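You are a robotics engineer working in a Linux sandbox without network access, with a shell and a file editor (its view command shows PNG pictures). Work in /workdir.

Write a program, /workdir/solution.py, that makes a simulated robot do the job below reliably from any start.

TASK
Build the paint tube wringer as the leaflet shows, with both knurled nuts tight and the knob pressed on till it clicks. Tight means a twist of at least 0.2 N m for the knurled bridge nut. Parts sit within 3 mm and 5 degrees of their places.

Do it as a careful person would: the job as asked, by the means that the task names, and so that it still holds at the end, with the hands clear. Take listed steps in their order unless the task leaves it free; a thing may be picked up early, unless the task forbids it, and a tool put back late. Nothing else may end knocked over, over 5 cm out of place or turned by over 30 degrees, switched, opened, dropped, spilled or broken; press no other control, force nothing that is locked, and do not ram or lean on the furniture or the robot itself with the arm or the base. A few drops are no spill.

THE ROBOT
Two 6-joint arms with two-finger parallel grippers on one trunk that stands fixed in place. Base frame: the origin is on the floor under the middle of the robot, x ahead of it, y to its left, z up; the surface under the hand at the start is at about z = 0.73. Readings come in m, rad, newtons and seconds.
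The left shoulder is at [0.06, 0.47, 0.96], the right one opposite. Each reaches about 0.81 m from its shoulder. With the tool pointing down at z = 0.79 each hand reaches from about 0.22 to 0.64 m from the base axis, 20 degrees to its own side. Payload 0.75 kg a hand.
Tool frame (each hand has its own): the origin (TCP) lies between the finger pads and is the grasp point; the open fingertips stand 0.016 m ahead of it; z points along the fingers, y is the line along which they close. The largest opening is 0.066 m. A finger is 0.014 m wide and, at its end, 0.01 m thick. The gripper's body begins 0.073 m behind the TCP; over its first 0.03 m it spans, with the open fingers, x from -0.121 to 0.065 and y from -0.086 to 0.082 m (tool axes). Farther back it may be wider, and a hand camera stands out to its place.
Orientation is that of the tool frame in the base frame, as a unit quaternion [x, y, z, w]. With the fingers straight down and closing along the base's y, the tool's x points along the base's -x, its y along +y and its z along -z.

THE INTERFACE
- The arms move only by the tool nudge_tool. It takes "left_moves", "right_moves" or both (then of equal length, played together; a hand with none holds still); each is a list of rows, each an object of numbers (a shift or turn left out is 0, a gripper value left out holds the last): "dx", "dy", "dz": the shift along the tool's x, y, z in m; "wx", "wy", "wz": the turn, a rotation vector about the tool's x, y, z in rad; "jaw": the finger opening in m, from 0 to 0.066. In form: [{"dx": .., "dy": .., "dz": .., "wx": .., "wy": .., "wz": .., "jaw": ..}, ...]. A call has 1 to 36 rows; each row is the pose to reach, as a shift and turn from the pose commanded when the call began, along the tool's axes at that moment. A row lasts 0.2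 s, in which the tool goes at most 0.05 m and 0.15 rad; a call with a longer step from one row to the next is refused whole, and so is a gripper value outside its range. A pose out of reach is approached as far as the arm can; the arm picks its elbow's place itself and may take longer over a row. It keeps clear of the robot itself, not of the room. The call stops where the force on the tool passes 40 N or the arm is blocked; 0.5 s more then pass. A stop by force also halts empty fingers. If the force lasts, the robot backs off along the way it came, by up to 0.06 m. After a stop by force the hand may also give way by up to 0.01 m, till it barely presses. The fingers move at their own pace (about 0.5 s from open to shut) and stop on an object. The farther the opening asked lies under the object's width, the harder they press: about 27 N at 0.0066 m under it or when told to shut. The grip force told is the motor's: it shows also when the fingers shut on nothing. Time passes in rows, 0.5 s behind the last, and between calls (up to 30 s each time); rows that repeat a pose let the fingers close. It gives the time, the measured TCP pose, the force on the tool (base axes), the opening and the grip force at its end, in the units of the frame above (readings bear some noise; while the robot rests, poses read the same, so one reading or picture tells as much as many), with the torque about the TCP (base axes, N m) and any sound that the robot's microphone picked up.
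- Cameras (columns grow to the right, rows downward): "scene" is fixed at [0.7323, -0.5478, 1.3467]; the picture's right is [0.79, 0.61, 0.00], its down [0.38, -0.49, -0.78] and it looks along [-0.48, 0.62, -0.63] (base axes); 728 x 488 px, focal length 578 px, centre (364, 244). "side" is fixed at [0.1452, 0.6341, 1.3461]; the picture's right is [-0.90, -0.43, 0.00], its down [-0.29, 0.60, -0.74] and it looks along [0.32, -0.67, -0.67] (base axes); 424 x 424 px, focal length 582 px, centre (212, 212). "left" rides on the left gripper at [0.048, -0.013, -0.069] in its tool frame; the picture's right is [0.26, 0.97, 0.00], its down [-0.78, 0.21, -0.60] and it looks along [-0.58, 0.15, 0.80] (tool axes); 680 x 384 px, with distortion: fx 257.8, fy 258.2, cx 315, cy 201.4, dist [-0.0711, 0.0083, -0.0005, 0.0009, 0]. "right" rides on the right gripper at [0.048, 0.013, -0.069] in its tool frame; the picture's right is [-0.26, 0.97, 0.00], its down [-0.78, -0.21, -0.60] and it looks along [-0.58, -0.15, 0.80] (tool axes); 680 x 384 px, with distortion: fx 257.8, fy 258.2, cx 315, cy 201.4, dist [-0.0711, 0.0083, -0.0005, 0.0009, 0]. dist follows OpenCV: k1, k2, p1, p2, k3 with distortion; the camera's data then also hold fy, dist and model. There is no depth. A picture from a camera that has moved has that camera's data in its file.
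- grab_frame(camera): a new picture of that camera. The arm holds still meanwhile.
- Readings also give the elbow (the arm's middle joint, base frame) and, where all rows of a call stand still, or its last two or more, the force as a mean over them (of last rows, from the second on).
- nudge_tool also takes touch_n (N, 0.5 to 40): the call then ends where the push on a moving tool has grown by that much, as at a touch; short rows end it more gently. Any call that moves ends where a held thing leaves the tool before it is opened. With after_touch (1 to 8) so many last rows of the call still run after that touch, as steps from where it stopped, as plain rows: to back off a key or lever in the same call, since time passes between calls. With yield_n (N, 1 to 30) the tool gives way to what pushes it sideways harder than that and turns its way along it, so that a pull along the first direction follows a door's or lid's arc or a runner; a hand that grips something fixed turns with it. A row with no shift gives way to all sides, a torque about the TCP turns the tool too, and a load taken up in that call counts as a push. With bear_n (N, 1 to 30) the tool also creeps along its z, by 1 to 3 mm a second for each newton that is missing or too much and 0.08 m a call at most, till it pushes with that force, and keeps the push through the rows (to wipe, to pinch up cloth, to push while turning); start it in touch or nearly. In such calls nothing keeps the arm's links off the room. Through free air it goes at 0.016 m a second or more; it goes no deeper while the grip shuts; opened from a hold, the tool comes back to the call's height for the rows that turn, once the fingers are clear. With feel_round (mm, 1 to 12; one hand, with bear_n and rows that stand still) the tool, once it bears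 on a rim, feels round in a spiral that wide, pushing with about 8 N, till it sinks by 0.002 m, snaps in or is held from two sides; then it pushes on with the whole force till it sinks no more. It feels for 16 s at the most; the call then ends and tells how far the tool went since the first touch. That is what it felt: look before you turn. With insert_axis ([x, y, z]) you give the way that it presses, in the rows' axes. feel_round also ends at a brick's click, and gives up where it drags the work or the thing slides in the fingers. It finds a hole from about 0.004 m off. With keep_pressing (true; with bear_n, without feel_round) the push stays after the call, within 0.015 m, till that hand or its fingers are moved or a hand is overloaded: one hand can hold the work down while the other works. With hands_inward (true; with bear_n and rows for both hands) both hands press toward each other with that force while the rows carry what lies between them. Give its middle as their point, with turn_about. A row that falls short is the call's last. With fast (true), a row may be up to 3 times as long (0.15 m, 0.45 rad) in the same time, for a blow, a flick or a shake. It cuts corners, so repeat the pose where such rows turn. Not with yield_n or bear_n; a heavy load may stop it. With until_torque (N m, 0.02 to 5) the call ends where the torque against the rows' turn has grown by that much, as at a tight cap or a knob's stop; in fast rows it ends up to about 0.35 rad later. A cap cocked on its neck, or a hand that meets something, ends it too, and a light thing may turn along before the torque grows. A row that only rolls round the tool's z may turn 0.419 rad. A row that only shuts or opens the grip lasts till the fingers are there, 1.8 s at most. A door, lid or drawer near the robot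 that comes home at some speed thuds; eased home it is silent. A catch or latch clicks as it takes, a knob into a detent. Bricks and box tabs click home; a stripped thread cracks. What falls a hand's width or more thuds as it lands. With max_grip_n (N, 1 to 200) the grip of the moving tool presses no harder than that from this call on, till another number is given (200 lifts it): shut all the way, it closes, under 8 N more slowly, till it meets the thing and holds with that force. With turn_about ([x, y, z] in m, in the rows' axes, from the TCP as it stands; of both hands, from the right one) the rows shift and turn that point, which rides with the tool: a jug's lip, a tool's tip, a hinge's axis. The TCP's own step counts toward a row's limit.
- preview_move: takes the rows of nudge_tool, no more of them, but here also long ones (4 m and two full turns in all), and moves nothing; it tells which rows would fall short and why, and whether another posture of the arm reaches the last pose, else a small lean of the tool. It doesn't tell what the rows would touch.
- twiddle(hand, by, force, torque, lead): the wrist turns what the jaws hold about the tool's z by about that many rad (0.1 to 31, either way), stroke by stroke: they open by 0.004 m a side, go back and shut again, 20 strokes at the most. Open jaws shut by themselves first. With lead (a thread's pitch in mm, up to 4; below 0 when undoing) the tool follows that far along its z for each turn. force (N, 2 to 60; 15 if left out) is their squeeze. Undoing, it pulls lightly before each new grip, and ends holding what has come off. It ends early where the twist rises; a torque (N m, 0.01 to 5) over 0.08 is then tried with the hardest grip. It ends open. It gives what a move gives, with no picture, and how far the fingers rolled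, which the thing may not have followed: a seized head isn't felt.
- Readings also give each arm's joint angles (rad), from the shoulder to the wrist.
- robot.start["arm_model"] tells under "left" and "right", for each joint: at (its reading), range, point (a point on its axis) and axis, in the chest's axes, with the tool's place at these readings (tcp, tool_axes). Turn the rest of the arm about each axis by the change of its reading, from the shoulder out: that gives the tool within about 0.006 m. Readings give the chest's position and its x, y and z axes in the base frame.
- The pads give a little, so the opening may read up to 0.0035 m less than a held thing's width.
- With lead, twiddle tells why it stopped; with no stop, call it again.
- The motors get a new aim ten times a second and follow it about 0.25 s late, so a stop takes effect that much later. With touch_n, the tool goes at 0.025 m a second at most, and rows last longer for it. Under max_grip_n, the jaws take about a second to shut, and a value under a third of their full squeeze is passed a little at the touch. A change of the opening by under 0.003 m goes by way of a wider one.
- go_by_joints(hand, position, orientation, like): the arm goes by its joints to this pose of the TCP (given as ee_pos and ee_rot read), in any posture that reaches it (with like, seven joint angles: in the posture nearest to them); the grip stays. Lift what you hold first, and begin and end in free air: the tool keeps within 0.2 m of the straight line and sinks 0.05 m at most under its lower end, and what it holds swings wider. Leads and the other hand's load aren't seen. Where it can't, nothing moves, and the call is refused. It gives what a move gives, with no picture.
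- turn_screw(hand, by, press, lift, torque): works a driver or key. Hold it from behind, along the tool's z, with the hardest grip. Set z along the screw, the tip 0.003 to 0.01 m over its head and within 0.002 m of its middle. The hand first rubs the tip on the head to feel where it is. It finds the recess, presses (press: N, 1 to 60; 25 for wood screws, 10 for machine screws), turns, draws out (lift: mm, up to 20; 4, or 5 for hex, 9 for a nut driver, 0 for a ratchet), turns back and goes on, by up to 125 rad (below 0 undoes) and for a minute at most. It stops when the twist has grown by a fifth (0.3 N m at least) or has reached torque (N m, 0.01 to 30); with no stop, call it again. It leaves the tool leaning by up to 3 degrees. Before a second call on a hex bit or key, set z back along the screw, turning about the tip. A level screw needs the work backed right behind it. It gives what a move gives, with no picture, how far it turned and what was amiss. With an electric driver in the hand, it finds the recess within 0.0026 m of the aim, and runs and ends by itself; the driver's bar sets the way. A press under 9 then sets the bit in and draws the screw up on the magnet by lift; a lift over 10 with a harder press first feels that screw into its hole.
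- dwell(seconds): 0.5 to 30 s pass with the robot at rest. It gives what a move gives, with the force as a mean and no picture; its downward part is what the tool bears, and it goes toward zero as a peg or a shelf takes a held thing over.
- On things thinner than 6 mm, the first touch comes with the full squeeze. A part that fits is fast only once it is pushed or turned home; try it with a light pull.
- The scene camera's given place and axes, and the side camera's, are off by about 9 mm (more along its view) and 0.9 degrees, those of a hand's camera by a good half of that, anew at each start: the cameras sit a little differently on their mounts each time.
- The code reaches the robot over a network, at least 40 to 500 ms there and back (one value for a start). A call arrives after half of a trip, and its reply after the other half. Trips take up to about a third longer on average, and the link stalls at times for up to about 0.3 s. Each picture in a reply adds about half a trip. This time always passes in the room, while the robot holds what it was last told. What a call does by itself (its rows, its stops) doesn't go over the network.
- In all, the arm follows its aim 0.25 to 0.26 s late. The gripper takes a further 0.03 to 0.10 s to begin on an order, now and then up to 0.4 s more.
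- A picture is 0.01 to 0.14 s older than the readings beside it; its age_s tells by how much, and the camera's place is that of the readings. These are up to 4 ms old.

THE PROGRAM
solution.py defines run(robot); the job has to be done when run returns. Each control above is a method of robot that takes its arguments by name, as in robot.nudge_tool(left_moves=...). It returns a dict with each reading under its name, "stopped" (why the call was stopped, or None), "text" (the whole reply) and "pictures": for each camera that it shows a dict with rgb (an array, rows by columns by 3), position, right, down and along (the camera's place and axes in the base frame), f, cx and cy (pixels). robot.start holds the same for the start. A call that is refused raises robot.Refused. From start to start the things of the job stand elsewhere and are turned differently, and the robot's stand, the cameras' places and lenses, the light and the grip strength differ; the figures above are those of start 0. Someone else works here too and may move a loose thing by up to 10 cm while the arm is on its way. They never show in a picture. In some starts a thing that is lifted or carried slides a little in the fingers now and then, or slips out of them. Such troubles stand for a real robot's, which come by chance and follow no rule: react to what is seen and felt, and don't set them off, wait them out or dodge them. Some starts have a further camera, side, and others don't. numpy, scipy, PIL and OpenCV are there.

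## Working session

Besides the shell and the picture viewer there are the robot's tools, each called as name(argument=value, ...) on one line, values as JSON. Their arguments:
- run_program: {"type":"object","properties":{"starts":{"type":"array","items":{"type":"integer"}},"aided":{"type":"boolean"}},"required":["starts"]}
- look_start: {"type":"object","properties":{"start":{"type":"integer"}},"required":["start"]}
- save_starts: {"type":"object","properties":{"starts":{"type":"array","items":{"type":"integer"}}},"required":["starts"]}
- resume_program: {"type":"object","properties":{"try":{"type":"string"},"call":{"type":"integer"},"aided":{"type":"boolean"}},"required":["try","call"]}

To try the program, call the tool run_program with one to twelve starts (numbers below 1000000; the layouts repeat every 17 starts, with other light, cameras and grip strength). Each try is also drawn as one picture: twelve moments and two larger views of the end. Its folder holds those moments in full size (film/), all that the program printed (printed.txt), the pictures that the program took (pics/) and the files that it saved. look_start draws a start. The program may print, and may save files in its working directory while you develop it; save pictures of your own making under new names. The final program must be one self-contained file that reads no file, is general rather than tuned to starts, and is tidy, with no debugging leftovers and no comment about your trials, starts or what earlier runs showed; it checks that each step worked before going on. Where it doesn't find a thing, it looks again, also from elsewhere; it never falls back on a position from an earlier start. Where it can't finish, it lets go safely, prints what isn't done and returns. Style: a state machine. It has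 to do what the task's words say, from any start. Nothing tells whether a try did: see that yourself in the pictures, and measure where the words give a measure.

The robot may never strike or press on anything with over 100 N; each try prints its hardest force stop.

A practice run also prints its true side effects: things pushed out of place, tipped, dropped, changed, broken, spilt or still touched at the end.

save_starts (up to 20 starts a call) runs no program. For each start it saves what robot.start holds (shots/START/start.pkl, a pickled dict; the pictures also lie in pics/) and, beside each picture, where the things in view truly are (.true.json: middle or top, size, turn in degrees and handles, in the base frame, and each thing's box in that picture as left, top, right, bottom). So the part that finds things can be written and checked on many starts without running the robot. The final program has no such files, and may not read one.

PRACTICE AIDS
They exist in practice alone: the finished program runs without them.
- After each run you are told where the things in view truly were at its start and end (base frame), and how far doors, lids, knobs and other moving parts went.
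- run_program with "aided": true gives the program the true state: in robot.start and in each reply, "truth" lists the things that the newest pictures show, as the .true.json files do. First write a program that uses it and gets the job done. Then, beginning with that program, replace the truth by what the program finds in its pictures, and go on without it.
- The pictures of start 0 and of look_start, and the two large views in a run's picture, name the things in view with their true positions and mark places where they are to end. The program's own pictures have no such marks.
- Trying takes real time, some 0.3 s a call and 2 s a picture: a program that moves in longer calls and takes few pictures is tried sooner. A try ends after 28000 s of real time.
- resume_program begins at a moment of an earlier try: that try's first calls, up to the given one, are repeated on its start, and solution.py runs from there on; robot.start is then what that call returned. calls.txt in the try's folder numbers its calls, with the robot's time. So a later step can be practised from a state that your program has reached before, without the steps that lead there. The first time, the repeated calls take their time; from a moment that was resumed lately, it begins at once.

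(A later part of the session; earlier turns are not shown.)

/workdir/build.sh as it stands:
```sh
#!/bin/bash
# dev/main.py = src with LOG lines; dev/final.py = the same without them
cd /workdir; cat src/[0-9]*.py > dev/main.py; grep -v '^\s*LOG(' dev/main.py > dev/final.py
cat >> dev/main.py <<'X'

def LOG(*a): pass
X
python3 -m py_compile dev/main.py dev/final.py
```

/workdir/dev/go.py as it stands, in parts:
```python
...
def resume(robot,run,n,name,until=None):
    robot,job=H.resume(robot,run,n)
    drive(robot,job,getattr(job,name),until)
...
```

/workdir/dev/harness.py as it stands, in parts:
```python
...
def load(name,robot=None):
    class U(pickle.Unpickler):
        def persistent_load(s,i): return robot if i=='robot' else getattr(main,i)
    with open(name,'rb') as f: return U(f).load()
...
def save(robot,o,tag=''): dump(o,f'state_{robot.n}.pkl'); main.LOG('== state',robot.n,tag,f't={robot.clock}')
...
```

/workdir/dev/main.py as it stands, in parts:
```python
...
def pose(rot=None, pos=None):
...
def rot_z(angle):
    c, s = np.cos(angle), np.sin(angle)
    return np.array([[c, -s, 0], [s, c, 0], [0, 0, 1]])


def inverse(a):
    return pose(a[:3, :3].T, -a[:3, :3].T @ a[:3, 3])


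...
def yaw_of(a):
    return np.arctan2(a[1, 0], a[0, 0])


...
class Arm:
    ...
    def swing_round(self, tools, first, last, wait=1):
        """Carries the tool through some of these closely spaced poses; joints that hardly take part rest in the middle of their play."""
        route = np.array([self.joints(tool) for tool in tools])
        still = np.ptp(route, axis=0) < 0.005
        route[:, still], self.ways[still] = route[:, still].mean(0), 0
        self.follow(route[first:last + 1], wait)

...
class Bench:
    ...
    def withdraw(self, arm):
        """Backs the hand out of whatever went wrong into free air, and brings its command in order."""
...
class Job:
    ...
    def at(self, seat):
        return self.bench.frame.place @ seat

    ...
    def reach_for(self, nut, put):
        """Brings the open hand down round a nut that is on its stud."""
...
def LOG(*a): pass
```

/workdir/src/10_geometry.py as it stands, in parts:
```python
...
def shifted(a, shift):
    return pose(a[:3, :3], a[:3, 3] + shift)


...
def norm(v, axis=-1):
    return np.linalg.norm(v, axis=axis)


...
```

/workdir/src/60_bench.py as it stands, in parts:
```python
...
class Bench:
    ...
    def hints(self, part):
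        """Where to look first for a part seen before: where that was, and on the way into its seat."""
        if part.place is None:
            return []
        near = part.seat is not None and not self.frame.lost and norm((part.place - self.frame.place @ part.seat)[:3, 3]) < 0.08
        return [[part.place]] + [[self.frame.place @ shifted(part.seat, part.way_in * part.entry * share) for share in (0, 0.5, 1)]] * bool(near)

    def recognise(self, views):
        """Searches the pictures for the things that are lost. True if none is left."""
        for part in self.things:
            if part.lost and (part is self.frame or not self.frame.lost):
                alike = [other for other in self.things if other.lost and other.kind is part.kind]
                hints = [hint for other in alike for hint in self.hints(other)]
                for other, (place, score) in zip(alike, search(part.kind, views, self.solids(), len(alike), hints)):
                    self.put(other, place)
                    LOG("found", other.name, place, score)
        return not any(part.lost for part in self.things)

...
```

run_program(starts=[11,5,3])

```text
start 11: the program ran to its end; ended at 887 s after 486 calls; force stops 0; side effects: none; picture: runs/031_start11/film.png
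truly, at the start (base frame, m): steel drive roller middle [0.43, 0.143, 0.753], turned 0.0 degrees; brass roller middle [0.53, 0.155, 0.753], turned 0.0 degrees; black bridge middle [0.509, -0.171, 0.746], turned 122.0 degrees; knurled bridge nut middle [0.599, -0.097, 0.745], turned 52.0 degrees; knurled bridge nut middle [0.347, -0.053, 0.745], turned 133.0 degrees; cream knob middle [0.597, -0.182, 0.749], turned -157.0 degrees; wringer frame middle [0.493, -0.02, 0.784], turned -90.0 degrees; wringer work mat middle [0.49, -0.02, 0.743], turned -90.0 degrees
truly, at the end (base frame, m): steel drive roller middle [0.513, -0.029, 0.776], turned 3.0 degrees; brass roller middle [0.512, -0.017, 0.797], turned 3.0 degrees; black bridge middle [0.519, -0.016, 0.812], turned -88.0 degrees; knurled bridge nut middle [0.599, -0.097, 0.745], turned 52.0 degrees; knurled bridge nut middle [0.527, 0.024, 0.828], turned -169.0 degrees; cream knob middle [0.597, -0.182, 0.749], turned -157.0 degrees; wringer frame middle [0.495, -0.018, 0.784], turned -87.0 degrees; wringer work mat middle [0.49, -0.02, 0.743], turned -90.0 degrees; wringer leaflet middle [0.799, -0.039, 0.863], turned -85.0 degrees
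Trouble: the hand cannot get round the left nut
FAILED recover 486 TypeError("'NoneType' object is not subscriptable")
calls 486 t 886.6 real 1055 cpu 43

start 5: the program ran to its end; ended at 413 s after 187 calls; force stops 0; side effects: none; picture: runs/031_start5/film.png
truly, at the start (base frame, m): steel drive roller middle [0.28, 0.293, 0.753], turned 0.0 degrees; brass roller middle [0.38, 0.305, 0.753], turned 0.0 degrees; black bridge middle [0.373, -0.01, 0.747], turned -79.0 degrees; knurled bridge nut middle [0.476, -0.028, 0.745], turned 47.0 degrees; knurled bridge nut middle [0.278, -0.016, 0.745], turned -6.0 degrees; cream knob middle [0.298, -0.143, 0.744], turned -23.0 degrees; wringer frame middle [0.343, 0.13, 0.784], turned -90.0 degrees; wringer work mat middle [0.34, 0.13, 0.743], turned -90.0 degrees; wringer leaflet middle [0.652, 0.098, 0.863], turned -96.0 degrees
truly, at the end (base frame, m): steel drive roller middle [0.36, 0.117, 0.776], turned 0.0 degrees; brass roller middle [0.36, 0.13, 0.797], turned 0.0 degrees; black bridge middle [0.373, -0.01, 0.747], turned -79.0 degrees; knurled bridge nut middle [0.476, -0.028, 0.745], turned 47.0 degrees; knurled bridge nut middle [0.278, -0.016, 0.745], turned -6.0 degrees; cream knob middle [0.298, -0.143, 0.744], turned -23.0 degrees; wringer frame middle [0.343, 0.13, 0.784], turned -90.0 degrees; wringer work mat middle [0.34, 0.13, 0.743], turned -90.0 degrees; wringer leaflet middle [0.652, 0.098, 0.863], turned -96.0 degrees
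Trouble: the brass roller does not sit in its place
FAILED recover 187 TypeError("'NoneType' object is not subscriptable")
calls 187 t 412.8 real 417 cpu 57

start 3: the program ran to its end; ended at 884 s after 389 calls; force stops 0; side effects: none; picture: runs/031_start3/film.png
truly, at the start (base frame, m): steel drive roller middle [0.28, 0.193, 0.753], turned 0.0 degrees; brass roller middle [0.38, 0.205, 0.753], turned 0.0 degrees; black bridge middle [0.46, 0.037, 0.745], turned 67.0 degrees; knurled bridge nut middle [0.214, -0.218, 0.745], turned -92.0 degrees; knurled bridge nut middle [0.303, -0.12, 0.745], turned 69.0 degrees; cream knob middle [0.397, -0.085, 0.749], turned -129.0 degrees; wringer frame middle [0.343, 0.03, 0.784], turned -90.0 degrees; wringer work mat middle [0.34, 0.03, 0.743], turned -90.0 degrees; wringer leaflet middle [0.637, 0.118, 0.863], turned -89.0 degrees
truly, at the end (base frame, m): steel drive roller middle [0.359, 0.023, 0.776], turned 4.0 degrees; brass roller middle [0.357, 0.036, 0.797], turned 4.0 degrees; black bridge middle [0.364, 0.035, 0.812], turned -85.0 degrees; knurled bridge nut middle [0.214, -0.218, 0.745], turned -92.0 degrees; knurled bridge nut middle [0.371, 0.077, 0.828], turned 122.0 degrees; cream knob middle [0.397, -0.085, 0.749], turned -129.0 degrees; wringer frame middle [0.34, 0.034, 0.784], turned -86.0 degrees; wringer work mat middle [0.34, 0.03, 0.743], turned -90.0 degrees; wringer leaflet middle [0.637, 0.118, 0.863], turned -89.0 degrees
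Trouble: stopped in row 4 (left hand): the held thing left the tool; the commanded pose is now the measured one
FAILED recover 389 TypeError("'NoneType' object is not subscriptable")
calls 389 t 883.4 real 1002 cpu 55
```

```bash
cd /workdir; tail -22 runs/031_start11/log.txt | cut -c1-200; grep -n "==" runs/031_*/log.txt | cut -c1-100
```

```text
486 Traceback (most recent call last):
  File "/workdir/dev/go.py", line 7, in drive
    state=job.step(state)
  File "/workdir/dev/main.py", line 1627, in step
    return state()
  File "/workdir/dev/main.py", line 1729, in recover
    bench.find_lost()
    ~~~~~~~~~~~~~~~^^
  File "/workdir/dev/main.py", line 1471, in find_lost
    while not (views and self.recognise(views[-32:])):
                         ~~~~~~~~~~~~~~^^^^^^^^^^^^^
  File "/workdir/dev/main.py", line 1462, in recognise
    hints = [hint for other in alike for hint in self.hints(other)]
                                                 ~~~~~~~~~~^^^^^^^
  File "/workdir/dev/main.py", line 1455, in hints
    return [[part.place]] + [[self.frame.place @ shifted(part.seat, part.way_in * part.entry * share) for share in (0, 0.5, 1)]] * bool(near)
                                                 ~~~~~~~^^^^^^^^^^^^^^^^^^^^^^^^^^^^^^^^^^^^^^^^^^^^^
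  File "/workdir/dev/main.py", line 64, in shifted
    return pose(a[:3, :3], a[:3, 3] + shift)
                ~^^^^^^^^
TypeError: 'NoneType' object is not subscriptable

runs/031_start11/log.txt:15:70 == state 70 lower_in steel roller t=171.8
runs/031_start11/log.txt:81:126 == state 126 lower_in brass roller t=278.9
runs/031_start11/log.txt:131:167 == state 167 lower_in bridge t=333.1
runs/031_start11/log.txt:170:203 == state 203 start_nut left nut t=391.6
runs/031_start11/log.txt:198:231 == state 231 tighten_nut left nut t=440.5
runs/031_start11/log.txt:339:455 == state 455 recover left nut t=805.0
runs/031_start3/log.txt:15:70 == state 70 lower_in steel roller t=189.8
runs/031_start3/log.txt:73:113 == state 113 lower_in brass roller t=276.0
runs/031_start3/log.txt:120:153 == state 153 lower_in bridge t=335.9
runs/031_start3/log.txt:168:208 == state 208 start_nut left nut t=433.7
runs/031_start3/log.txt:211:255 == state 255 tighten_nut left nut t=533.4
runs/031_start3/log.txt:276:358 == state 358 recover left nut t=796.1
runs/031_start5/log.txt:27:70 == state 70 lower_in steel roller t=181.2
runs/031_start5/log.txt:86:117 == state 117 lower_in brass roller t=274.0
runs/031_start5/log.txt:134:156 == state 156 recover brass roller t=327.9
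```

```bash
cd /workdir; python3 - <<'E'
f='src/60_bench.py'; s=open(f).read()
a=s[s.index("        if part.place is None:\n            return []"):s.index("    def recognise")]
b='''        hints = [] if part.place is None else [[part.place]]
        if hints and part is not self.frame and norm((part.place - self.frame.place @ part.seat)[:3, 3]) < 0.08:
            hints.append([self.frame.place @ shifted(part.seat, part.way_in * part.entry * share) for share in (0, 0.5, 1)])
        return hints

'''
open(f,'w').write(s.replace(a,b))
E
./build.sh; sed -n 198,345p runs/031_start11/log.txt | cut -c1-170
```

```text
231 == state 231 tighten_nut left nut t=440.5
231 arc 15 35
232 stroke 1.89 6 [0.5 -0.8 -0.0|0.4 -0.8 -0.1] 0.0255 [-5.73 3.09 1.88] -0.0625 0.07
235   settle [-0.494 -0.739 1.44] 0.889
238 stroke 1.89 5.7 [0.5 -0.4 -0.4|0.4 -0.0 0.2] 0.0263 [-6.08 3.96 1.38] 0.0214 0.12
241   settle [0.624 -0.404 0.504] 0.744
244 stroke 1.89 5.4 [-0.3 -0.2 -0.1|0.5 -0.4 0.3] 0.0263 [-4.79 2.45 0.79] -0.00727 0.08
247   settle [0.046 -0.626 0.0406] 0.628
250 stroke 1.89 5.1 [0.0 -0.0 -0.1|0.4 -0.2 -0.2] 0.0258 [-6.63 4.91 1.97] -0.0664 0.08
253   settle [-0.855 0.124 1.52] 0.864
256 stroke 1.89 4.8 [0.5 0.2 0.2|0.2 -0.5 0.0] 0.0265 [-5.37 2.51 1.87] 0.00436 0.05
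257 frame [-0.0 0.5 0.0|-0.0 0.0 0.1] 0.597
257 measure left nut [-0.1 -0.0 -0.4|-0.1 -0.0 -0.0] 0.667
260   settle [-0.44 -1.21 0.719] 1.29
261   settle [-1.06 -0.0785 0.0342] 1.06
262   settle [0.637 0.875 1.24] 1.08
263   settle [0.655 0.962 1.24] 1.16
264   settle [0.384 0.246 0.0395] 0.456
267 stroke 1.89 4.11 [0.5 -0.9 0.1|0.4 -0.5 0.1] 0.0259 [-3.12 1.03 0.47] -0.0496 0.1
270   settle [-0.468 0.313 0.625] 0.563
273 stroke 1.89 3.81 [0.8 -0.7 0.1|0.1 -0.5 0.2] 0.026 [-4.46 2.42 1.3] -0.0327 0.07
276   settle [-0.281 -0.145 1.1] 0.316
279 stroke 1.89 3.51 [0.7 -0.3 -0.1|0.6 -0.3 0.0] 0.0261 [-6.24 4.19 2.26] -0.0443 0.04
282   settle [-0.355 -0.334 1.1] 0.488
285 stroke 1.89 3.21 [0.8 0.1 -0.1|0.3 -0.3 -0.0] 0.0258 [-4.48 2.75 0.8] -0.0821 0.08
288   settle [0.342 -0.265 0.678] 0.433
291 stroke 1.89 2.91 [0.5 0.1 -0.0|0.4 -0.3 0.2] 0.0263 [-6.2 4.15 1.65] -0.00992 0.06
292 frame [0.2 0.2 0.1|-0.0 0.0 0.3] 0.597
292 measure left nut [-0.1 -0.0 0.1|-0.0 0.0 0.0] 0.663
295   settle [0.433 -0.287 0.108] 0.52
298 stroke 1.89 2.7 [0.3 -0.2 0.1|0.5 -0.4 0.0] 0.0258 [-5.98 4.03 2.01] -0.0644 0.04
301   settle [-0.099 0.128 0.12] 0.162
304 stroke 1.89 2.4 [0.1 -0.2 -0.4|0.6 -0.3 -0.2] 0.0263 [-6.84 4.11 1.88] -0.0629 0.05
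307   settle [0.555 -0.0749 1.4] 0.56
310 stroke 1.89 2.1 [0.6 0.5 -0.1|0.4 -0.3 0.1] 0.0262 [-5.88 3.79 1.46] -0.0806 0.03
313   settle [-0.547 -0.374 1.32] 0.663
316 stroke 1.89 1.8 [0.4 0.3 -0.1|0.5 -0.2 -0.2] 0.0256 [-6.34 3.81 1.83] -0.0912 0.09
319   settle [1.19 0.14 -0.183] 1.2
320   settle [0.466 0.66 -0.377] 0.808
323 stroke 1.89 1.5 [0.7 0.3 -0.2|0.3 -0.2 0.2] 0.0262 [-4.86 3.75 1.64] -0.0423 0.08
324 frame [0.4 0.0 0.0|-0.0 0.0 -0.0] 0.593
324 measure left nut [-0.1 -0.0 -0.1|-0.1 -0.0 -0.0] 0.673
327   settle [0.164 0.3 0.354] 0.341
330 stroke 1.89 1.09 [0.3 -0.6 0.3|0.3 -0.4 -0.1] 0.0257 [-6.82 4.74 2.48] -0.0441 0.08
333   settle [-0.548 0.142 1.67] 0.566
336 stroke 1.08 0.921 [0.3 0.2 0.3|0.4 0.1 -0.1] 0.0263 [0.36 -0.78 -4.67] -0.0184 0.06
337 stroke 1.35 0.878 [-0.0 0.2 0.1|0.2 -0.6 0.1] 0.0263 [-3.03 1.54 0.39] -0.0158 0.08
338 stroke 1.62 0.835 [0.2 -0.0 0.3|0.1 -0.4 0.3] 0.0263 [-2.44 1.23 -0.13] -0.00537 0.06
339 stroke 1.89 0.792 [0.4 -0.3 0.3|0.5 -0.4 0.4] 0.0258 [-4.57 2.95 2] -0.0198 0.04
340 frame [0.1 0.2 0.1|-0.0 0.0 0.1] 0.59
340 measure left nut [-0.1 -0.0 0.1|-0.1 -0.0 -0.0] 0.668
343   settle [0.774 0.67 -0.182] 1.02
344   settle [-0.288 0.472 -0.782] 0.553
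347 stroke 0.27 0.85 [0.1 0.0 -0.3|0.1 0.1 0.1] 0.0263 [1.55 -3.4 -0.47] -0.0156 0.1
348 stroke 0.54 0.807 [0.0 0.1 -0.3|0.2 -0.1 0.0] 0.0263 [2.12 -3.7 -1.43] -0.0313 0.07
349 stroke 0.81 0.764 [0.1 0.1 -0.1|0.2 -0.1 -0.1] 0.0263 [2.62 -4.14 -1.72] 0.0104 0.06
350 stroke 1.08 0.721 [0.3 0.0 -0.5|0.5 0.0 -0.1] 0.0263 [-4.65 3.67 2.01] -0.0676 0
351 stroke 1.35 0.678 [0.5 -0.0 -0.5|0.4 -0.1 -0.4] 0.0262 [-4.38 2.57 1.3] -0.0355 0.06
352 stroke 1.62 0.635 [0.1 -0.0 -0.2|0.1 -0.2 -0.0] 0.0262 [-1.84 -0.13 -0.12] -0.0358 0.03
353 stroke 1.89 0.592 [0.5 -0.2 -0.2|0.4 -0.1 0.0] 0.026 [-4.17 1.99 0.47] -0.0205 0.07
354 frame [-0.1 0.0 0.1|-0.0 0.0 -0.1] 0.594
354 measure left nut [-0.1 -0.0 0.1|-0.0 -0.0 0.0] 0.667
357   settle [-0.119 -0.0336 0.714] 0.124
360 stroke 0.27 0.6 [0.3 -0.1 -0.1|0.4 0.1 0.2] 0.0258 [1.55 -3.63 -0.38] -0.0281 0.13
361 stroke 0.54 0.557 [0.5 0.1 -0.0|0.2 -0.2 0.3] 0.0258 [1.97 -3.41 -1.18] -0.101 0.07
362 stroke 0.81 0.514 [0.4 -0.2 -0.2|0.2 -0.3 -0.2] 0.0258 [2.21 -3.64 -1.64] -0.0606 0.05
363 stroke 1.08 0.471 [0.4 0.0 0.2|0.3 -0.2 -0.5] 0.0258 [2.7 -3.33 -4.82] -0.0732 0.08
364 stroke 1.35 0.428 [-0.3 0.6 0.1|0.0 -0.6 -0.3] 0.0258 [-2.88 1.05 0.09] -0.115 0.04
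365 stroke 1.62 0.385 [-0.3 0.3 0.1|0.4 -0.3 -0.5] 0.0258 [-4.07 2.28 0.39] -0.111 0.06
366 stroke 1.89 0.342 [-0.2 0.1 -0.1|0.6 -0.2 -0.1] 0.0258 [-6.54 4.66 2.04] -0.115 0.05
367 frame [-0.2 0.5 0.1|-0.0 0.0 0.6] 0.592
367 measure left nut [-0.1 -0.0 -0.1|-0.0 -0.0 0.0] 0.674
370   settle [0.332 -0.459 -0.0989] 0.567
373 stroke 0.27 0.227 [-0.0 0.1 -0.2|0.1 0.1 0.3] 0.0263 [2.26 -3.96 -0.63] -0.0598 0.08
374 stroke 0.54 0.184 [0.1 0.3 -0.1|0.2 0.0 0.1] 0.0263 [1.63 -3.53 -0.8] -0.0477 0.08
375 stroke 0.81 0.141 [-0.0 0.1 -0.5|0.4 -0.1 0.1] 0.0263 [1.64 -3.24 -1.35] -0.0588 0.05
376 stroke 1.08 0.0977 [0.0 0.1 -0.2|0.5 -0.1 -0.0] 0.0263 [2.6 -3.5 -5.69] -0.00871 0.04
377 stroke 1.35 0.0547 [-0.4 0.9 0.1|0.6 -0.2 -0.1] 0.0263 [-2.45 1.5 -0.02] -0.0355 0.08
378 stroke 1.62 0.0117 [-0.5 0.8 -0.0|0.1 -0.5 0.3] 0.0263 [-3.51 1.68 0.26] -0.00449 0.08
379 stroke 1.89 -0.0312 [-0.3 0.6 0.0|0.3 -0.2 0.2] 0.0263 [-5.49 3.6 1.35] -0.00673 0.1
380 frame [-0.2 0.4 0.1|-0.0 0.0 0.5] 0.59
380 measure left nut [-0.1 -0.1 -0.1|-0.0 0.0 0.0] 0.671
383   settle [0.603 0.471 1.48] 0.765
386 stroke 0.27 -0.13 [-0.0 0.2 -0.2|-0.0 -0.0 0.0] 0.0256 [1.41 -3.9 -0.29] -0.0243 0.1
387 stroke 0.54 -0.173 [0.4 0.3 -0.2|-0.1 0.1 0.5] 0.0256 [2.35 -4.59 -0.91] 0.121 0.21
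388 stroke 0.81 -0.216 [1.2 -0.4 -0.2|-0.2 0.1 0.4] 0.0256 [2.86 -4.85 -2.05] 0.19 0.22
389 stroke 1.08 -0.259 [0.4 -0.2 0.1|0.4 -0.1 0.1] 0.0262 [2.51 -3.62 -3.16] 0.085 0.13
390 stroke 1.35 -0.302 [-0.2 1.0 -0.2|-0.0 0.4 0.4] 0.0257 [-4.89 2.97 0.8] 0.317 0.23
391 stroke 1.62 -0.345 [0.3 0.2 0.1|0.1 -0.0 0.0] 0.0259 [-4.33 2.43 1.75] 0.164 0.2
392 stroke 1.89 -0.388 [0.4 -0.5 0.2|0.4 0.3 0.6] 0.0263 [-5.52 2.6 1.11] 0.255 0.33
393 frame [-0.1 -0.0 0.1|-0.0 0.0 -0.1] 0.598
393 measure left nut [-0.1 -0.0 -0.1|-0.1 -0.0 -0.0] 0.666
396   settle [0.525 -0.643 0.583] 0.83
399 stroke 0.27 -0.191 [1.1 0.2 0.0|-0.2 -0.1 0.8] 0.0259 [4.87 -6.09 -1.78] 0.22 0.22
400 stroke 0.54 -0.233 [1.8 -0.2 -0.0|-0.3 -0.3 0.5] 0.0263 [4.12 -5.32 -1.94] 0.0856 0.17
401 stroke 0.81 -0.276 [1.1 -0.3 -0.1|0.1 0.2 0.6] 0.0254 [2.61 -4.24 -1.95] 0.08 0.23
402 stroke 1.08 -0.319 [0.5 -0.3 0.1|0.3 -0.1 0.2] 0.0262 [2.9 -3.98 -2.3] 0.0396 0.13
403 stroke 1.35 -0.362 [-0.8 1.5 -0.1|0.4 0.2 0.6] 0.0258 [-4.4 2.69 0.91] 0.186 0.25
404 stroke 1.62 -0.405 [-0.3 1.4 -0.1|0.0 -0.1 0.2] 0.0263 [-3.9 2.46 1.42] 0.13 0.24
405 stroke 1.89 -0.448 [-0.2 0.9 -0.1|0.1 0.1 0.7] 0.0258 [-4.67 2.39 1.5] 0.261 0.23
406 frame [0.1 0.3 0.1|-0.0 0.0 0.2] 0.607
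406 measure left nut [-0.1 -0.0 -0.1|-0.1 -0.0 0.0] 0.669
409   settle [0.612 -0.97 0.455] 1.15
410   settle [0.215 -0.438 0.368] 0.488
413 stroke 0.27 -0.136 [-0.0 0.3 0.3|-0.5 0.0 0.4] 0.0255 [4.51 -6.46 -2.06] 0.177 0.25
414 stroke 0.54 -0.179 [1.3 -0.2 0.3|-0.2 0.1 0.4] 0.0261 [3.82 -5.29 -1.73] 0.132 0.22
415 stroke 0.81 -0.222 [0.4 0.1 0.2|-0.1 -0.1 0.3] 0.0255 [3.67 -4.95 -1.47] 0.154 0.24
416 stroke 1.08 -0.265 [0.9 -0.5 0.7|0.0 0.0 0.2] 0.0264 [4.35 -5.2 -2.2] 0.0501 0.16
417 stroke 1.35 -0.308 [-0.5 1.7 0.4|0.2 0.2 0.3] 0.0259 [-4.21 2.71 0.44] 0.117 0.21
418 stroke 1.62 -0.351 [-0.2 1.8 0.5|0.1 -0.2 0.4] 0.0262 [-3.6 1.92 0.75] 0.164 0.23
419 stroke 1.89 -0.394 [0.5 1.0 0.6|0.1 0.1 0.6] 0.0261 [-5.07 2.6 1.22] 0.242 0.33
420 frame [0.2 0.2 0.1|-0.0 0.0 0.2] 0.596
420 measure left nut [-0.1 -0.1 -0.1|-0.0 0.0 -0.0] 0.667
423   settle [0.274 0.321 1.12] 0.422
426 stroke 0.27 -0.176 [1.1 0.1 -0.1|-0.2 0.0 0.5] 0.0257 [4.19 -5.73 -1.92] 0.138 0.23
427 stroke 0.54 -0.219 [1.1 -0.1 0.2|-0.3 -0.2 0.6] 0.0265 [4.09 -5.15 -2.15] 0.208 0.26
428 stroke 0.81 -0.262 [0.7 -0.1 0.2|0.1 -0.0 0.2] 0.0257 [3.15 -4.41 -2.14] 0.0914 0.24
429 stroke 1.08 -0.305 [1.1 -0.5 0.6|0.0 0.1 0.2] 0.026 [2.41 -3.56 -2.51] 0.042 0.14
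430 stroke 1.35 -0.348 [0.0 1.0 0.4|0.2 0.3 0.2] 0.0256 [-5.14 3.3 1.73] 0.087 0.21
431 stroke 1.62 -0.391 [0.0 1.8 0.2|0.1 -0.1 0.3] 0.0263 [-4.15 2.66 0.78] 0.19 0.25
432 stroke 1.89 -0.434 [0.4 0.4 0.3|0.3 0.2 0.4] 0.0259 [-5.22 2.86 1.86] 0.211 0.24
433 frame [0.0 0.0 0.1|-0.0 0.0 -0.0] 0.59
433 measure left nut [-0.0 -0.1 -0.2|-0.0 0.0 -0.0] 0.668
436   settle [0.161 -0.878 0.278] 0.892
439 stroke 0.27 -0.223 [1.3 0.3 -0.1|-0.0 0.0 0.5] 0.0257 [3.84 -5.67 -2.37] 0.107 0.18
440 stroke 0.54 -0.266 [0.8 0.3 0.1|-0.0 -0.1 0.5] 0.0261 [3.6 -5.33 -2.27] 0.169 0.24
441 stroke 0.81 -0.309 [1.3 -0.2 0.1|-0.0 -0.3 0.5] 0.0257 [3.27 -4.32 -1.72] 0.0897 0.17
442 stroke 1.08 -0.352 [1.3 -0.8 0.5|0.1 -0.1 0.4] 0.0265 [4.06 -4.86 -1.93] 0.089 0.2
443 stroke 1.35 -0.395 [-0.3 1.4 0.4|0.2 0.0 0.3] 0.0258 [-4.44 2.52 1.7] 0.149 0.25
444 stroke 1.62 -0.438 [-0.2 0.9 0.3|0.2 -0.2 0.4] 0.0265 [-3.76 1.97 1.04] 0.203 0.27
445 stroke 1.89 -0.481 [-0.1 0.7 0.3|0.3 0.0 0.7] 0.0258 [-4.52 2.77 1.28] 0.148 0.21
446 frame [0.2 0.4 0.1|-0.0 0.0 0.6] 0.595
446 measure left nut [-0.1 -0.0 -0.0|-0.1 -0.0 0.0] 0.655
449   settle [0.65 -0.631 0.999] 0.906
450   settle [-0.95 1.15 0.434] 1.49
451   settle [-0.625 1.09 3.8] 1.25
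452   settle [-0.58 0.00658 2.45] 0.58
453   settle [0.856 -1.84 0.701] 2.03
454   settle [-0.619 1.61 -4.04] 1.73
455   settle [-0.831 0.452 -5.75] 0.946
455 TROUBLE the hand cannot get round the left nut
455 == state 455 recover left nut t=805.0
486 Traceback (most recent call last):
  File "/workdir/dev/go.py", line 7, in drive
    state=job.step(state)
  File "/workdir/dev/main.py", line 1627, in step
    return state()
  File "/workdir/dev/main.py", line 1729, in recover
```

```bash
cd /workdir; sed -n 211,280p runs/031_start3/log.txt | cut -c1-170; echo; sed -n 118,135p runs/031_start5/log.txt | cut -c1-170
```

```text
255 == state 255 tighten_nut left nut t=533.4
255 arc 41 10
257 stroke 5.4 5.44 [0.2 -0.2 0.7|-0.1 -0.0 -0.2] 0.026 [-3.28 4.21 -0.9] 0.0515 0.06
261   settle [-0.715 1.39 -1.9] 1.56
262   settle [-0.85 2.36 -1.22] 2.51
263   settle [0.105 0.14 -1.12] 0.175
267 stroke 5.4 4.58 [-0.0 0.1 0.3|-0.1 -0.1 -0.1] 0.0256 [-2.88 3.91 -0.24] 0.0408 0.07
268 frame [-0.4 0.2 -0.1|0.0 0.0 0.1] 0.542
268 measure left nut [-0.1 -0.0 0.3|0.0 0.0 0.0] 0.697
272   settle [0.524 -0.997 -0.408] 1.13
273   settle [-0.423 0.28 -0.774] 0.508
277 stroke 5.4 3.98 [0.5 -0.1 0.2|-0.1 0.0 -0.1] 0.0263 [-2.5 3.3 -0.06] 0.0695 0.08
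281   settle [0.155 -0.339 -0.614] 0.373
285 stroke 5.4 3.12 [0.5 0.0 0.4|-0.0 -0.0 0.1] 0.0267 [-2.51 3.32 0.26] 0.027 0.06
286 frame [0.0 0.1 -0.1|0.0 -0.0 -0.0] 0.548
286 measure left nut [-0.1 -0.1 0.2|0.0 0.0 0.0] 0.693
290   settle [0.369 -0.6 -0.467] 0.704
294 stroke 5.4 2.43 [0.8 -0.1 0.1|-0.1 -0.0 -0.3] 0.026 [-2.61 3.33 -0.3] 0.0861 0.08
298   settle [0.263 -0.609 -0.157] 0.663
302 stroke 5.4 1.57 [0.4 0.1 0.3|0.1 -0.1 -0.1] 0.0255 [-2.74 4.11 -0.16] 0.0565 0.09
303 frame [-0.1 0.1 -0.1|0.0 -0.0 0.1] 0.534
303 measure left nut [-0.1 -0.0 -0.0|0.0 0.0 0.0] 0.712
307   settle [-0.382 -0.521 -0.733] 0.647
310 stroke 3.92 0.92 [1.1 0.7 0.3|-0.2 -0.1 -0.0] 0.0262 [-2.06 1.8 0.4] 0.0285 0.06
311 stroke 4.19 0.877 [1.2 0.6 0.3|-0.0 -0.1 0.1] 0.0261 [-2.49 2.39 -0.02] -0.00519 0.02
312 stroke 4.46 0.834 [1.3 0.2 0.0|-0.1 0.0 -0.2] 0.0261 [-2.31 2.82 -0.05] 0.0167 0.04
313 stroke 4.72 0.791 [1.1 0.0 0.1|0.0 -0.4 -0.0] 0.0261 [-2.01 2.59 -0.22] 0.0124 0.04
314 stroke 5 0.748 [1.0 -0.2 0.4|-0.1 0.1 0.0] 0.026 [-2.29 3.48 -0.12] 0.051 0.05
315 stroke 5.27 0.705 [0.8 -0.3 0.4|-0.2 0.2 -0.2] 0.026 [-2.67 3.57 0.05] 0.0856 0.09
316 stroke 5.4 0.683 [0.4 -0.3 0.4|-0.0 0.1 -0.3] 0.0258 [-2.97 3.95 0.43] 0.062 0.09
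317 frame [0.0 0.0 -0.1|0.0 -0.0 -0.0] 0.537
317 measure left nut [-0.1 -0.0 0.1|0.0 0.0 0.0] 0.707
321   settle [-0.268 0.102 -0.221] 0.286
324 stroke 0.27 0.725 [0.2 -0.1 -0.2|0.1 0.4 -0.1] 0.0264 [2.29 -4.15 -1.54] 0.12 0.11
325 stroke 0.54 0.682 [-0.0 -0.0 -0.2|0.1 0.2 -0.2] 0.0264 [3.11 -4.34 -1.34] 0.0789 0.1
326 stroke 0.81 0.639 [-0.1 0.1 -0.2|-0.0 0.2 -0.1] 0.0264 [2.74 -4.04 -1.17] 0.1 0.13
327 stroke 1.08 0.596 [-0.1 0.2 0.2|0.2 0.2 -0.1] 0.0264 [2.45 -3.87 -1.91] 0.0535 0.07
328 stroke 1.35 0.553 [-0.4 0.1 0.2|0.2 0.2 -0.3] 0.0264 [3.04 -4.26 -1.75] 0.0759 0.09
329 stroke 1.62 0.51 [-0.4 0.4 0.2|0.3 0.2 0.1] 0.0264 [2.11 -4.31 -2.17] 0.022 0.04
330 stroke 1.89 0.467 [-0.4 0.4 0.3|0.4 0.4 0.2] 0.0264 [2.21 -3.98 -2.62] 0.0125 0.03
331 stroke 2.16 0.424 [-0.4 0.7 0.3|0.3 -0.2 0.0] 0.0264 [1.68 -3.22 -1.12] -0.00881 0.02
332 stroke 2.43 0.381 [-0.2 0.9 0.3|0.3 0.2 -0.2] 0.0264 [2.02 -3.29 -2.08] 0.00789 0.04
333 stroke 2.7 0.338 [-0.0 0.9 0.2|0.4 0.1 0.0] 0.0264 [1.9 -3.14 -2.26] 0.0315 0.04
334 stroke 2.97 0.295 [-0.1 0.9 0.3|0.2 0.2 -0.0] 0.0264 [-2.07 2.04 -0.87] -0.00659 0.02
335 stroke 3.24 0.252 [0.0 1.0 0.3|0.1 0.0 -0.2] 0.0263 [-2.84 2.52 -0.28] -0.0139 0.01
336 stroke 3.51 0.209 [0.1 0.8 0.3|0.1 0.1 -0.4] 0.0263 [-2.71 2.31 0.25] 0.0779 0.1
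337 stroke 3.78 0.166 [0.6 1.5 0.6|0.1 0.1 0.2] 0.026 [-3.32 3.19 0.54] 0.0929 0.1
338 stroke 4.05 0.123 [0.9 1.3 0.2|-0.0 0.2 0.3] 0.026 [-3.11 3.07 0.01] 0.225 0.23
339 stroke 4.32 0.0801 [1.9 2.1 0.3|0.0 -0.1 0.7] 0.026 [-3.39 3.03 0.13] 0.258 0.25
340 stroke 4.59 0.0372 [1.6 0.8 0.5|0.2 -0.1 0.1] 0.026 [-2.52 3.53 0.8] 0.114 0.11
341 stroke 4.86 -0.0058 [1.8 0.5 0.7|-0.0 -0.1 0.3] 0.026 [-2.43 3.29 0.27] 0.225 0.25
342 stroke 5.13 -0.0488 [0.3 0.5 1.0|-0.0 0.1 -0.2] 0.026 [-2.99 3.82 0.71] 0.127 0.14
343 stroke 5.4 -0.0917 [0.6 0.3 1.0|-0.0 -0.0 0.4] 0.0261 [-2.9 3.2 0.1] 0.223 0.24
344 frame [0.0 0.0 -0.1|0.0 -0.0 -0.0] 0.545
344 measure left nut [-0.1 -0.1 0.2|0.0 0.1 -0.0] 0.692
348   settle [-0.379 -0.466 -0.233] 0.6
351 stroke 0.27 0.167 [-0.0 -0.3 0.1|0.2 0.1 0.2] 0.0267 [3.28 -5.23 -1.64] 0.208 0.23
352 stroke 0.54 0.124 [-0.4 -0.4 0.3|-0.1 0.2 0.2] 0.0259 [3.09 -5.02 -1.28] 0.2 0.23
353 stroke 0.81 0.0811 [-0.4 -0.4 0.7|0.2 0.2 0.5] 0.0263 [2.61 -4.59 -1.91] 0.155 0.17
354 stroke 1.08 0.0381 [-0.8 -0.2 0.6|-0.1 0.2 0.2] 0.0261 [2.23 -4.42 -1.14] 0.212 0.24
355 stroke 1.35 -0.00483 [0.4 0.5 0.9|0.3 0.0 0.4] 0.0264 [2.47 -3.64 -1.33] 0.196 0.21
356 stroke 1.62 -0.0478 [0.7 0.7 0.9|-0.1 -0.0 0.2] 0.0259 [2.22 -4.12 -1.75] 0.227 0.24
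357 stroke 1.89 -0.0908 [3.9 0.3 1.1|-0.3 -0.2 0.7] 0.0258 [5.17 -6.72 -4] 0.0632 0.07
358 !! stopped in row 4 (left hand): the held thing left the tool; the commanded pose is now the measured one
358 TROUBLE stopped in row 4 (left hand): the held thing left the tool; the commanded pose is now the measured one
358 == state 358 recover left nut t=796.1
389 Traceback (most recent call last):
  File "/workdir/dev/go.py", line 7, in drive
    state=job.step(state)
  File "/workdir/dev/main.py", line 1627, in step

146   settle [-0.568 0.735 0.402] 0.975
147 slide 12 [-0.139 -0.55 12.5] [-2.1 1.9 -0.1]
147   settle [0.138 0.55 6.94e-15] 0.588
148 slide 8.5 [-0.244 -0.423 9.41] [-0.9 2.1 0.6]
148   settle [0.243 0.423 0] 0.557
149 slide 5 [-0.0256 -0.424 5.24] [0.3 1.1 0.5]
149   settle [0.025 0.424 6.94e-15] 0.425
150 slide 1.5 [-0.129 -0.407 1.83] [-0.9 0.6 0.4]
150   settle [0.128 0.408 6.94e-15] 0.432
151 slide -2 [0.0701 -0.498 0.0332] [-1.9 2.1 3.9]
152 load brass roller [0.1 -0.0 -0.2|0.0 0.1 0.1] 0.672 0.021
152 frame [0.1 0.0 0.1|-0.0 -0.0 0.1] 0.627
152 threaded [0.529 -0.656 0.146] 0.625
156 frame [0.1 -0.2 -0.1|-0.0 0.0 -0.1] 0.72
156 measure brass roller [0.3 0.1 0.4|4.0 0.1 1.4] 0.6
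156 TROUBLE the brass roller does not sit in its place
156 == state 156 recover brass roller t=327.9
187 Traceback (most recent call last):
```

```bash
cd /workdir; cat > dev/e_tq.py <<'E'
import sys; sys.path.insert(0,'/workdir/dev')
import main,harness as H,numpy as np
from main import *
def nut_angle(robot,arm):
    robot.grab_frame(camera=arm.side)
    t=[t for t in robot.truth if 'nut' in t['name'] and t.get('middle',t.get('centre'))[2]>0.8] if robot.truth else []
    f=[t for t in robot.truth if 'frame' in t['name']]
    return t,f
def setup(robot,run,n):
    robot,job=H.resume(robot,run,n); b=job.bench; nut=job.part; put=job.turner; arm=put.arm
    b.withdraw(arm); nut.place=job.at(nut.seat)
    job.reach_for(nut,put)
    H.save(robot,job,'gripped')
    return robot,job,b,nut,put,arm
def run(robot,run,n):
    robot,job,b,nut,put,arm=setup(robot,run,n)
    t,f=nut_angle(robot,arm); main.LOG(t,f)
    axis=job.at(nut.seat)
    def sweep(a0,a1,step,start,look=4):
        A=np.arange(a0,a1+step/2,step); T=[axis@pose(rot_z(-a))@start for a in A]
        for k in range(len(A)-1):
            arm.swing_round(T,k,k+1,wait=2)
            s=''
            if k%look==0:
                t,f=nut_angle(robot,arm); s=[[v for kk,v in x.items() if kk in('turn','yaw','turned')] for x in t+f]
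            main.LOG('tq',A[k+1],np.degrees(yaw_of(arm.tool)),arm.opening,arm.torque[2],arm.force,s)
    start=inverse(axis)@arm.tool
    sweep(0,1.2,0.06,start)
    sweep(1.2,0,-0.06,start,2)
    sweep(0,1.8,0.06,start,2)
E
cat > solution.py <<'E'
import sys; sys.path.insert(0,'/workdir/dev')
import e_tq
def run(robot): e_tq.run(robot,'031_start3',358)
E
python3 - <<'E'
import json,glob
f=sorted(glob.glob('/workdir/shots/3/*true.json')+glob.glob('/workdir/shots/3/pics/*true.json'))
print(f); d=json.load(open(f[0])); print(d[:2] if isinstance(d,list) else d)
E
```

```text
['/workdir/shots/3/pics/000_left.true.json', '/workdir/shots/3/pics/000_right.true.json', '/workdir/shots/3/pics/000_scene.true.json', '/workdir/shots/3/pics/000_side.true.json']
{'time_s': 0.0, 'things': [{'name': 'steel drive roller', 'centre': [0.28, 0.193, 0.753], 'size': [0.022, 0.022, 0.112], 'yaw': 0.0, 'tilt': 90, 'foot_top_z': [0.74, 0.766], 'box': [247, 4, 334, 41]}, {'name': 'brass roller', 'centre': [0.38, 0.205, 0.753], 'size': [0.022, 0.022, 0.089], 'yaw': 0.0, 'tilt': 90, 'foot_top_z': [0.74, 0.766], 'box': [252, 87, 313, 113]}, {'name': 'black bridge', 'centre': [0.46, 0.037, 0.745], 'size': [0.104, 0.046, 0.017], 'yaw': 67.0, 'tilt': 16, 'foot_top_z': [0.73, 0.76], 'box': [128, 89, 207, 156]}, {'name': 'knurled bridge nut', 'centre': [0.214, -0.218, 0.745], 'size': [0.027, 0.027, 0.014], 'yaw': -92.0, 'tilt': 0, 'foot_top_z': [0.738, 0.752]}, {'name': 'knurled bridge nut', 'centre': [0.303, -0.12, 0.745], 'size': [0.027, 0.027, 0.014], 'yaw': 69.0, 'tilt': 0, 'foot_top_z': [0.738, 0.752], 'box': [43, -14, 62, -7]}, {'name': 'cream knob', 'centre': [0.397, -0.085, 0.749], 'size': [0.04, 0.04, 0.023], 'yaw': -129.0, 'tilt': 0, 'foot_top_z': [0.738, 0.761], 'box': [66, 47, 100, 79]}, {'name':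 'wringer frame', 'centre': [0.343, 0.03, 0.784], 'size': [0.116, 0.115, 0.093], 'yaw': -90.0, 'tilt': 0, 'foot_top_z': [0.738, 0.831], 'box': [91, -25, 212, 97]}, {'name': 'wringer work mat', 'centre': [0.34, 0.03, 0.743], 'size': [0.52, 0.34, 0.027], 'yaw': -90.0, 'tilt': 0, 'foot_top_z': [0.73, 0.757], 'box': [-29, -27, 385, 186]}, {'name': 'wringer leaflet', 'centre': [0.637, 0.118, 0.863], 'size': [0.42, 0.193, 0.265], 'yaw': -89.0, 'tilt': 0, 'foot_top_z': [0.73, 0.995], 'box': [39, 150, 330, 388]}]}
```

resume_program(try="runs/031_start3", call=358, aided=true)

```text
start 3: the program crashed; ended at 792 s after 7 calls; force stops 0; side effects: none; picture: runs/032_start3/film.png
truly, at the start (base frame, m): steel drive roller middle [0.28, 0.193, 0.753], turned 0.0 degrees; brass roller middle [0.38, 0.205, 0.753], turned 0.0 degrees; black bridge middle [0.46, 0.037, 0.745], turned 67.0 degrees; knurled bridge nut middle [0.214, -0.218, 0.745], turned -92.0 degrees; knurled bridge nut middle [0.303, -0.12, 0.745], turned 69.0 degrees; cream knob middle [0.397, -0.085, 0.749], turned -129.0 degrees; wringer frame middle [0.343, 0.03, 0.784], turned -90.0 degrees; wringer work mat middle [0.34, 0.03, 0.743], turned -90.0 degrees; wringer leaflet middle [0.637, 0.118, 0.863], turned -89.0 degrees
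truly, at the end (base frame, m): steel drive roller middle [0.36, 0.017, 0.776], turned 0.0 degrees; brass roller middle [0.36, 0.031, 0.797], turned 0.0 degrees; black bridge middle [0.367, 0.029, 0.812], turned -90.0 degrees; knurled bridge nut middle [0.214, -0.218, 0.745], turned -92.0 degrees; knurled bridge nut middle [0.303, -0.12, 0.745], turned 69.0 degrees; cream knob middle [0.397, -0.085, 0.749], turned -129.0 degrees; wringer frame middle [0.342, 0.03, 0.784], turned -90.0 degrees; wringer work mat middle [0.34, 0.03, 0.743], turned -90.0 degrees; wringer leaflet middle [0.637, 0.118, 0.863], turned -89.0 degrees
Traceback (most recent call last):
  File "solution.py", line 3, in run
    def run(robot): e_tq.run(robot,'031_start3',358)
                    ~~~~~~~~^^^^^^^^^^^^^^^^^^^^^^^^
  File "/workdir/dev/e_tq.py", line 16, in run
    robot,job,b,nut,put,arm=setup(robot,run,n)
                            ~~~~~^^^^^^^^^^^^^
  File "/workdir/dev/e_tq.py", line 12, in setup
    job.reach_for(nut,put)
    ~~~~~~~~~~~~~^^^^^^^^^
  File "/workdir/dev/main.py", line 1866, in reach_for
    height = self.nut_height(nut, height, arm)
  File "/workdir/dev/main.py", line 1857, in nut_height
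    raise Trouble(f"the {nut.name} is not on its stud")
main.Trouble: the left nut is not on its stud
```

```bash
cd /workdir; sed -n 168,200p runs/031_start3/log.txt | cut -c1-170; cat runs/032_start3/log.txt | cut -c1-200; head -5 runs/032_start3/calls.txt | cut -c1-200; grep -n -E "^ *(20[89]|21[0-9]|22[0-9]|357|358)\b" runs/032_start3/calls.txt | cut -c1-120 | head -5;  grep -n -E "^ *(20[89]|357|358)\b" runs/031_start3/calls.txt | cut -c1-120
```

```text
208 == state 208 start_nut left nut t=433.7
208 plan 1.17 left <-37.0,-142.6,17.5 y-90 t20> <34.2,47.0,100.5 y-68 t20>
212 measure left nut [1.9 3.1 -0.0|-0.0 0.0 -0.0] 0
219   candidates <-34.8,-144.3,-7.8 y-37 t24> -0.252
219   candidates <-98.1,-73.0,-0.0 y-0 t0> 0.614
219 found left nut <-98.1,-73.0,-0.0 y-0 t0> 0.614
219 plan 0.808 left <-99.6,-73.4,19.2 y15 t10> <36.5,41.9,102.2 y-75 t10>
223 measure left nut [-0.1 -0.1 0.0|-0.2 0.3 -0.0] 0.65
226   settle [-0.743 1.52 -1.21] 1.71
227   settle [1.05 0.319 -0.609] 1.14
228   settle [0.814 -1.72 0.255] 1.92
229   settle [0.104 -0.954 1.36] 0.961
230   settle [0.596 -0.396 1.15] 0.744
230 at grip left nut [-0.6 0.4 -1.1|0.2 -0.2 -0.1] [1.2 -4.2 -1.4]
233 load left nut [-0.0 0.5 1.5|-0.6 -1.3 0.1] 0.681 0.0261
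237 load left nut [0.0 -0.1 -0.0|0.2 0.2 -0.0] 0.755 0.0261
237 frame [0.3 -0.1 -0.0|0.0 -0.0 -0.1] 0.663
238 slide 18.3 [-1.65 3.17 14.2] [-3.2 4.3 0.4]
238   settle [1.65 -3.17 0] 3.58
239   settle [-1.11 0.606 0.588] 1.27
240   settle [-0.149 0.231 0.656] 0.275
241 slide 16.3 [0.0525 -0.429 13.6] [-1.4 2.6 -0.1]
241   settle [-0.0521 0.429 0] 0.432
242 slide 14.3 [0.557 -0.732 13.5] [-1.4 2 0.9]
242   settle [-0.556 0.732 0] 0.919
243   settle [-0.773 1.09 0.0996] 1.33
244   settle [-0.229 1.21 0.265] 1.24
245   settle [-0.453 0.233 0.197] 0.51
246 slide 12.3 [0.396 0.134 13.1] [0.1 -1.2 0.5]
246   settle [-0.396 -0.134 0] 0.418
247 slide 10.3 [0.901 -0.228 12] [-0.5 0.2 0.7]
247   settle [-0.901 0.229 0] 0.929
248   settle [-0.171 -0.861 0.35] 0.877
365 frame [0.5 0.1 -0.0|-0.0 -0.0 -0.3] 0.659
365 measure left nut [0.3 0.0 -4.0|0.0 0.1 0.0] 0
1 2.5 s go_by_joints
2 3.5 s go_by_joints
3 7.6 s nudge_tool
4 11.2 s nudge_tool
5 11.5 s grab_frame
208:208 428.7 s grab_frame
209:209 433.3 s nudge_tool
210:210 441.7 s nudge_tool
211:211 443.3 s nudge_tool
212:212 443.6 s grab_frame
208:208 434.0 s grab_frame
209:209 438.6 s nudge_tool
357:357 794.2 s nudge_tool
358:358 796.1 s nudge_tool
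```

```bash
cd /workdir; cat > solution.py <<'E'
import sys; sys.path.insert(0,'/workdir/dev')
import e_tq
def run(robot): e_tq.run(robot,'031_start11',455)
E
```

```text
(no output)
```

resume_program(try="runs/031_start11", call=455, aided=true)

```text
start 11: the program ran to its end; ended at 910 s after 117 calls; force stops 0; side effects: wr nut1 is still touched; picture: runs/033_start11/film.png
truly, at the start (base frame, m): steel drive roller middle [0.43, 0.143, 0.753], turned 0.0 degrees; brass roller middle [0.53, 0.155, 0.753], turned 0.0 degrees; black bridge middle [0.509, -0.171, 0.746], turned 122.0 degrees; knurled bridge nut middle [0.599, -0.097, 0.745], turned 52.0 degrees; knurled bridge nut middle [0.347, -0.053, 0.745], turned 133.0 degrees; cream knob middle [0.597, -0.182, 0.749], turned -157.0 degrees; wringer frame middle [0.493, -0.02, 0.784], turned -90.0 degrees; wringer work mat middle [0.49, -0.02, 0.743], turned -90.0 degrees
truly, at the end (base frame, m): steel drive roller middle [0.513, -0.027, 0.776], turned 3.0 degrees; brass roller middle [0.513, -0.016, 0.797], turned 3.0 degrees; black bridge middle [0.52, -0.016, 0.812], turned -88.0 degrees; knurled bridge nut middle [0.599, -0.098, 0.745], turned 52.0 degrees; knurled bridge nut middle [0.528, 0.024, 0.828], turned -170.0 degrees; cream knob middle [0.597, -0.183, 0.749], turned -157.0 degrees; wringer frame middle [0.495, -0.017, 0.784], turned -87.0 degrees; wringer work mat middle [0.49, -0.021, 0.743], turned -90.0 degrees; wringer leaflet middle [0.799, -0.039, 0.863], turned -85.0 degrees
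```

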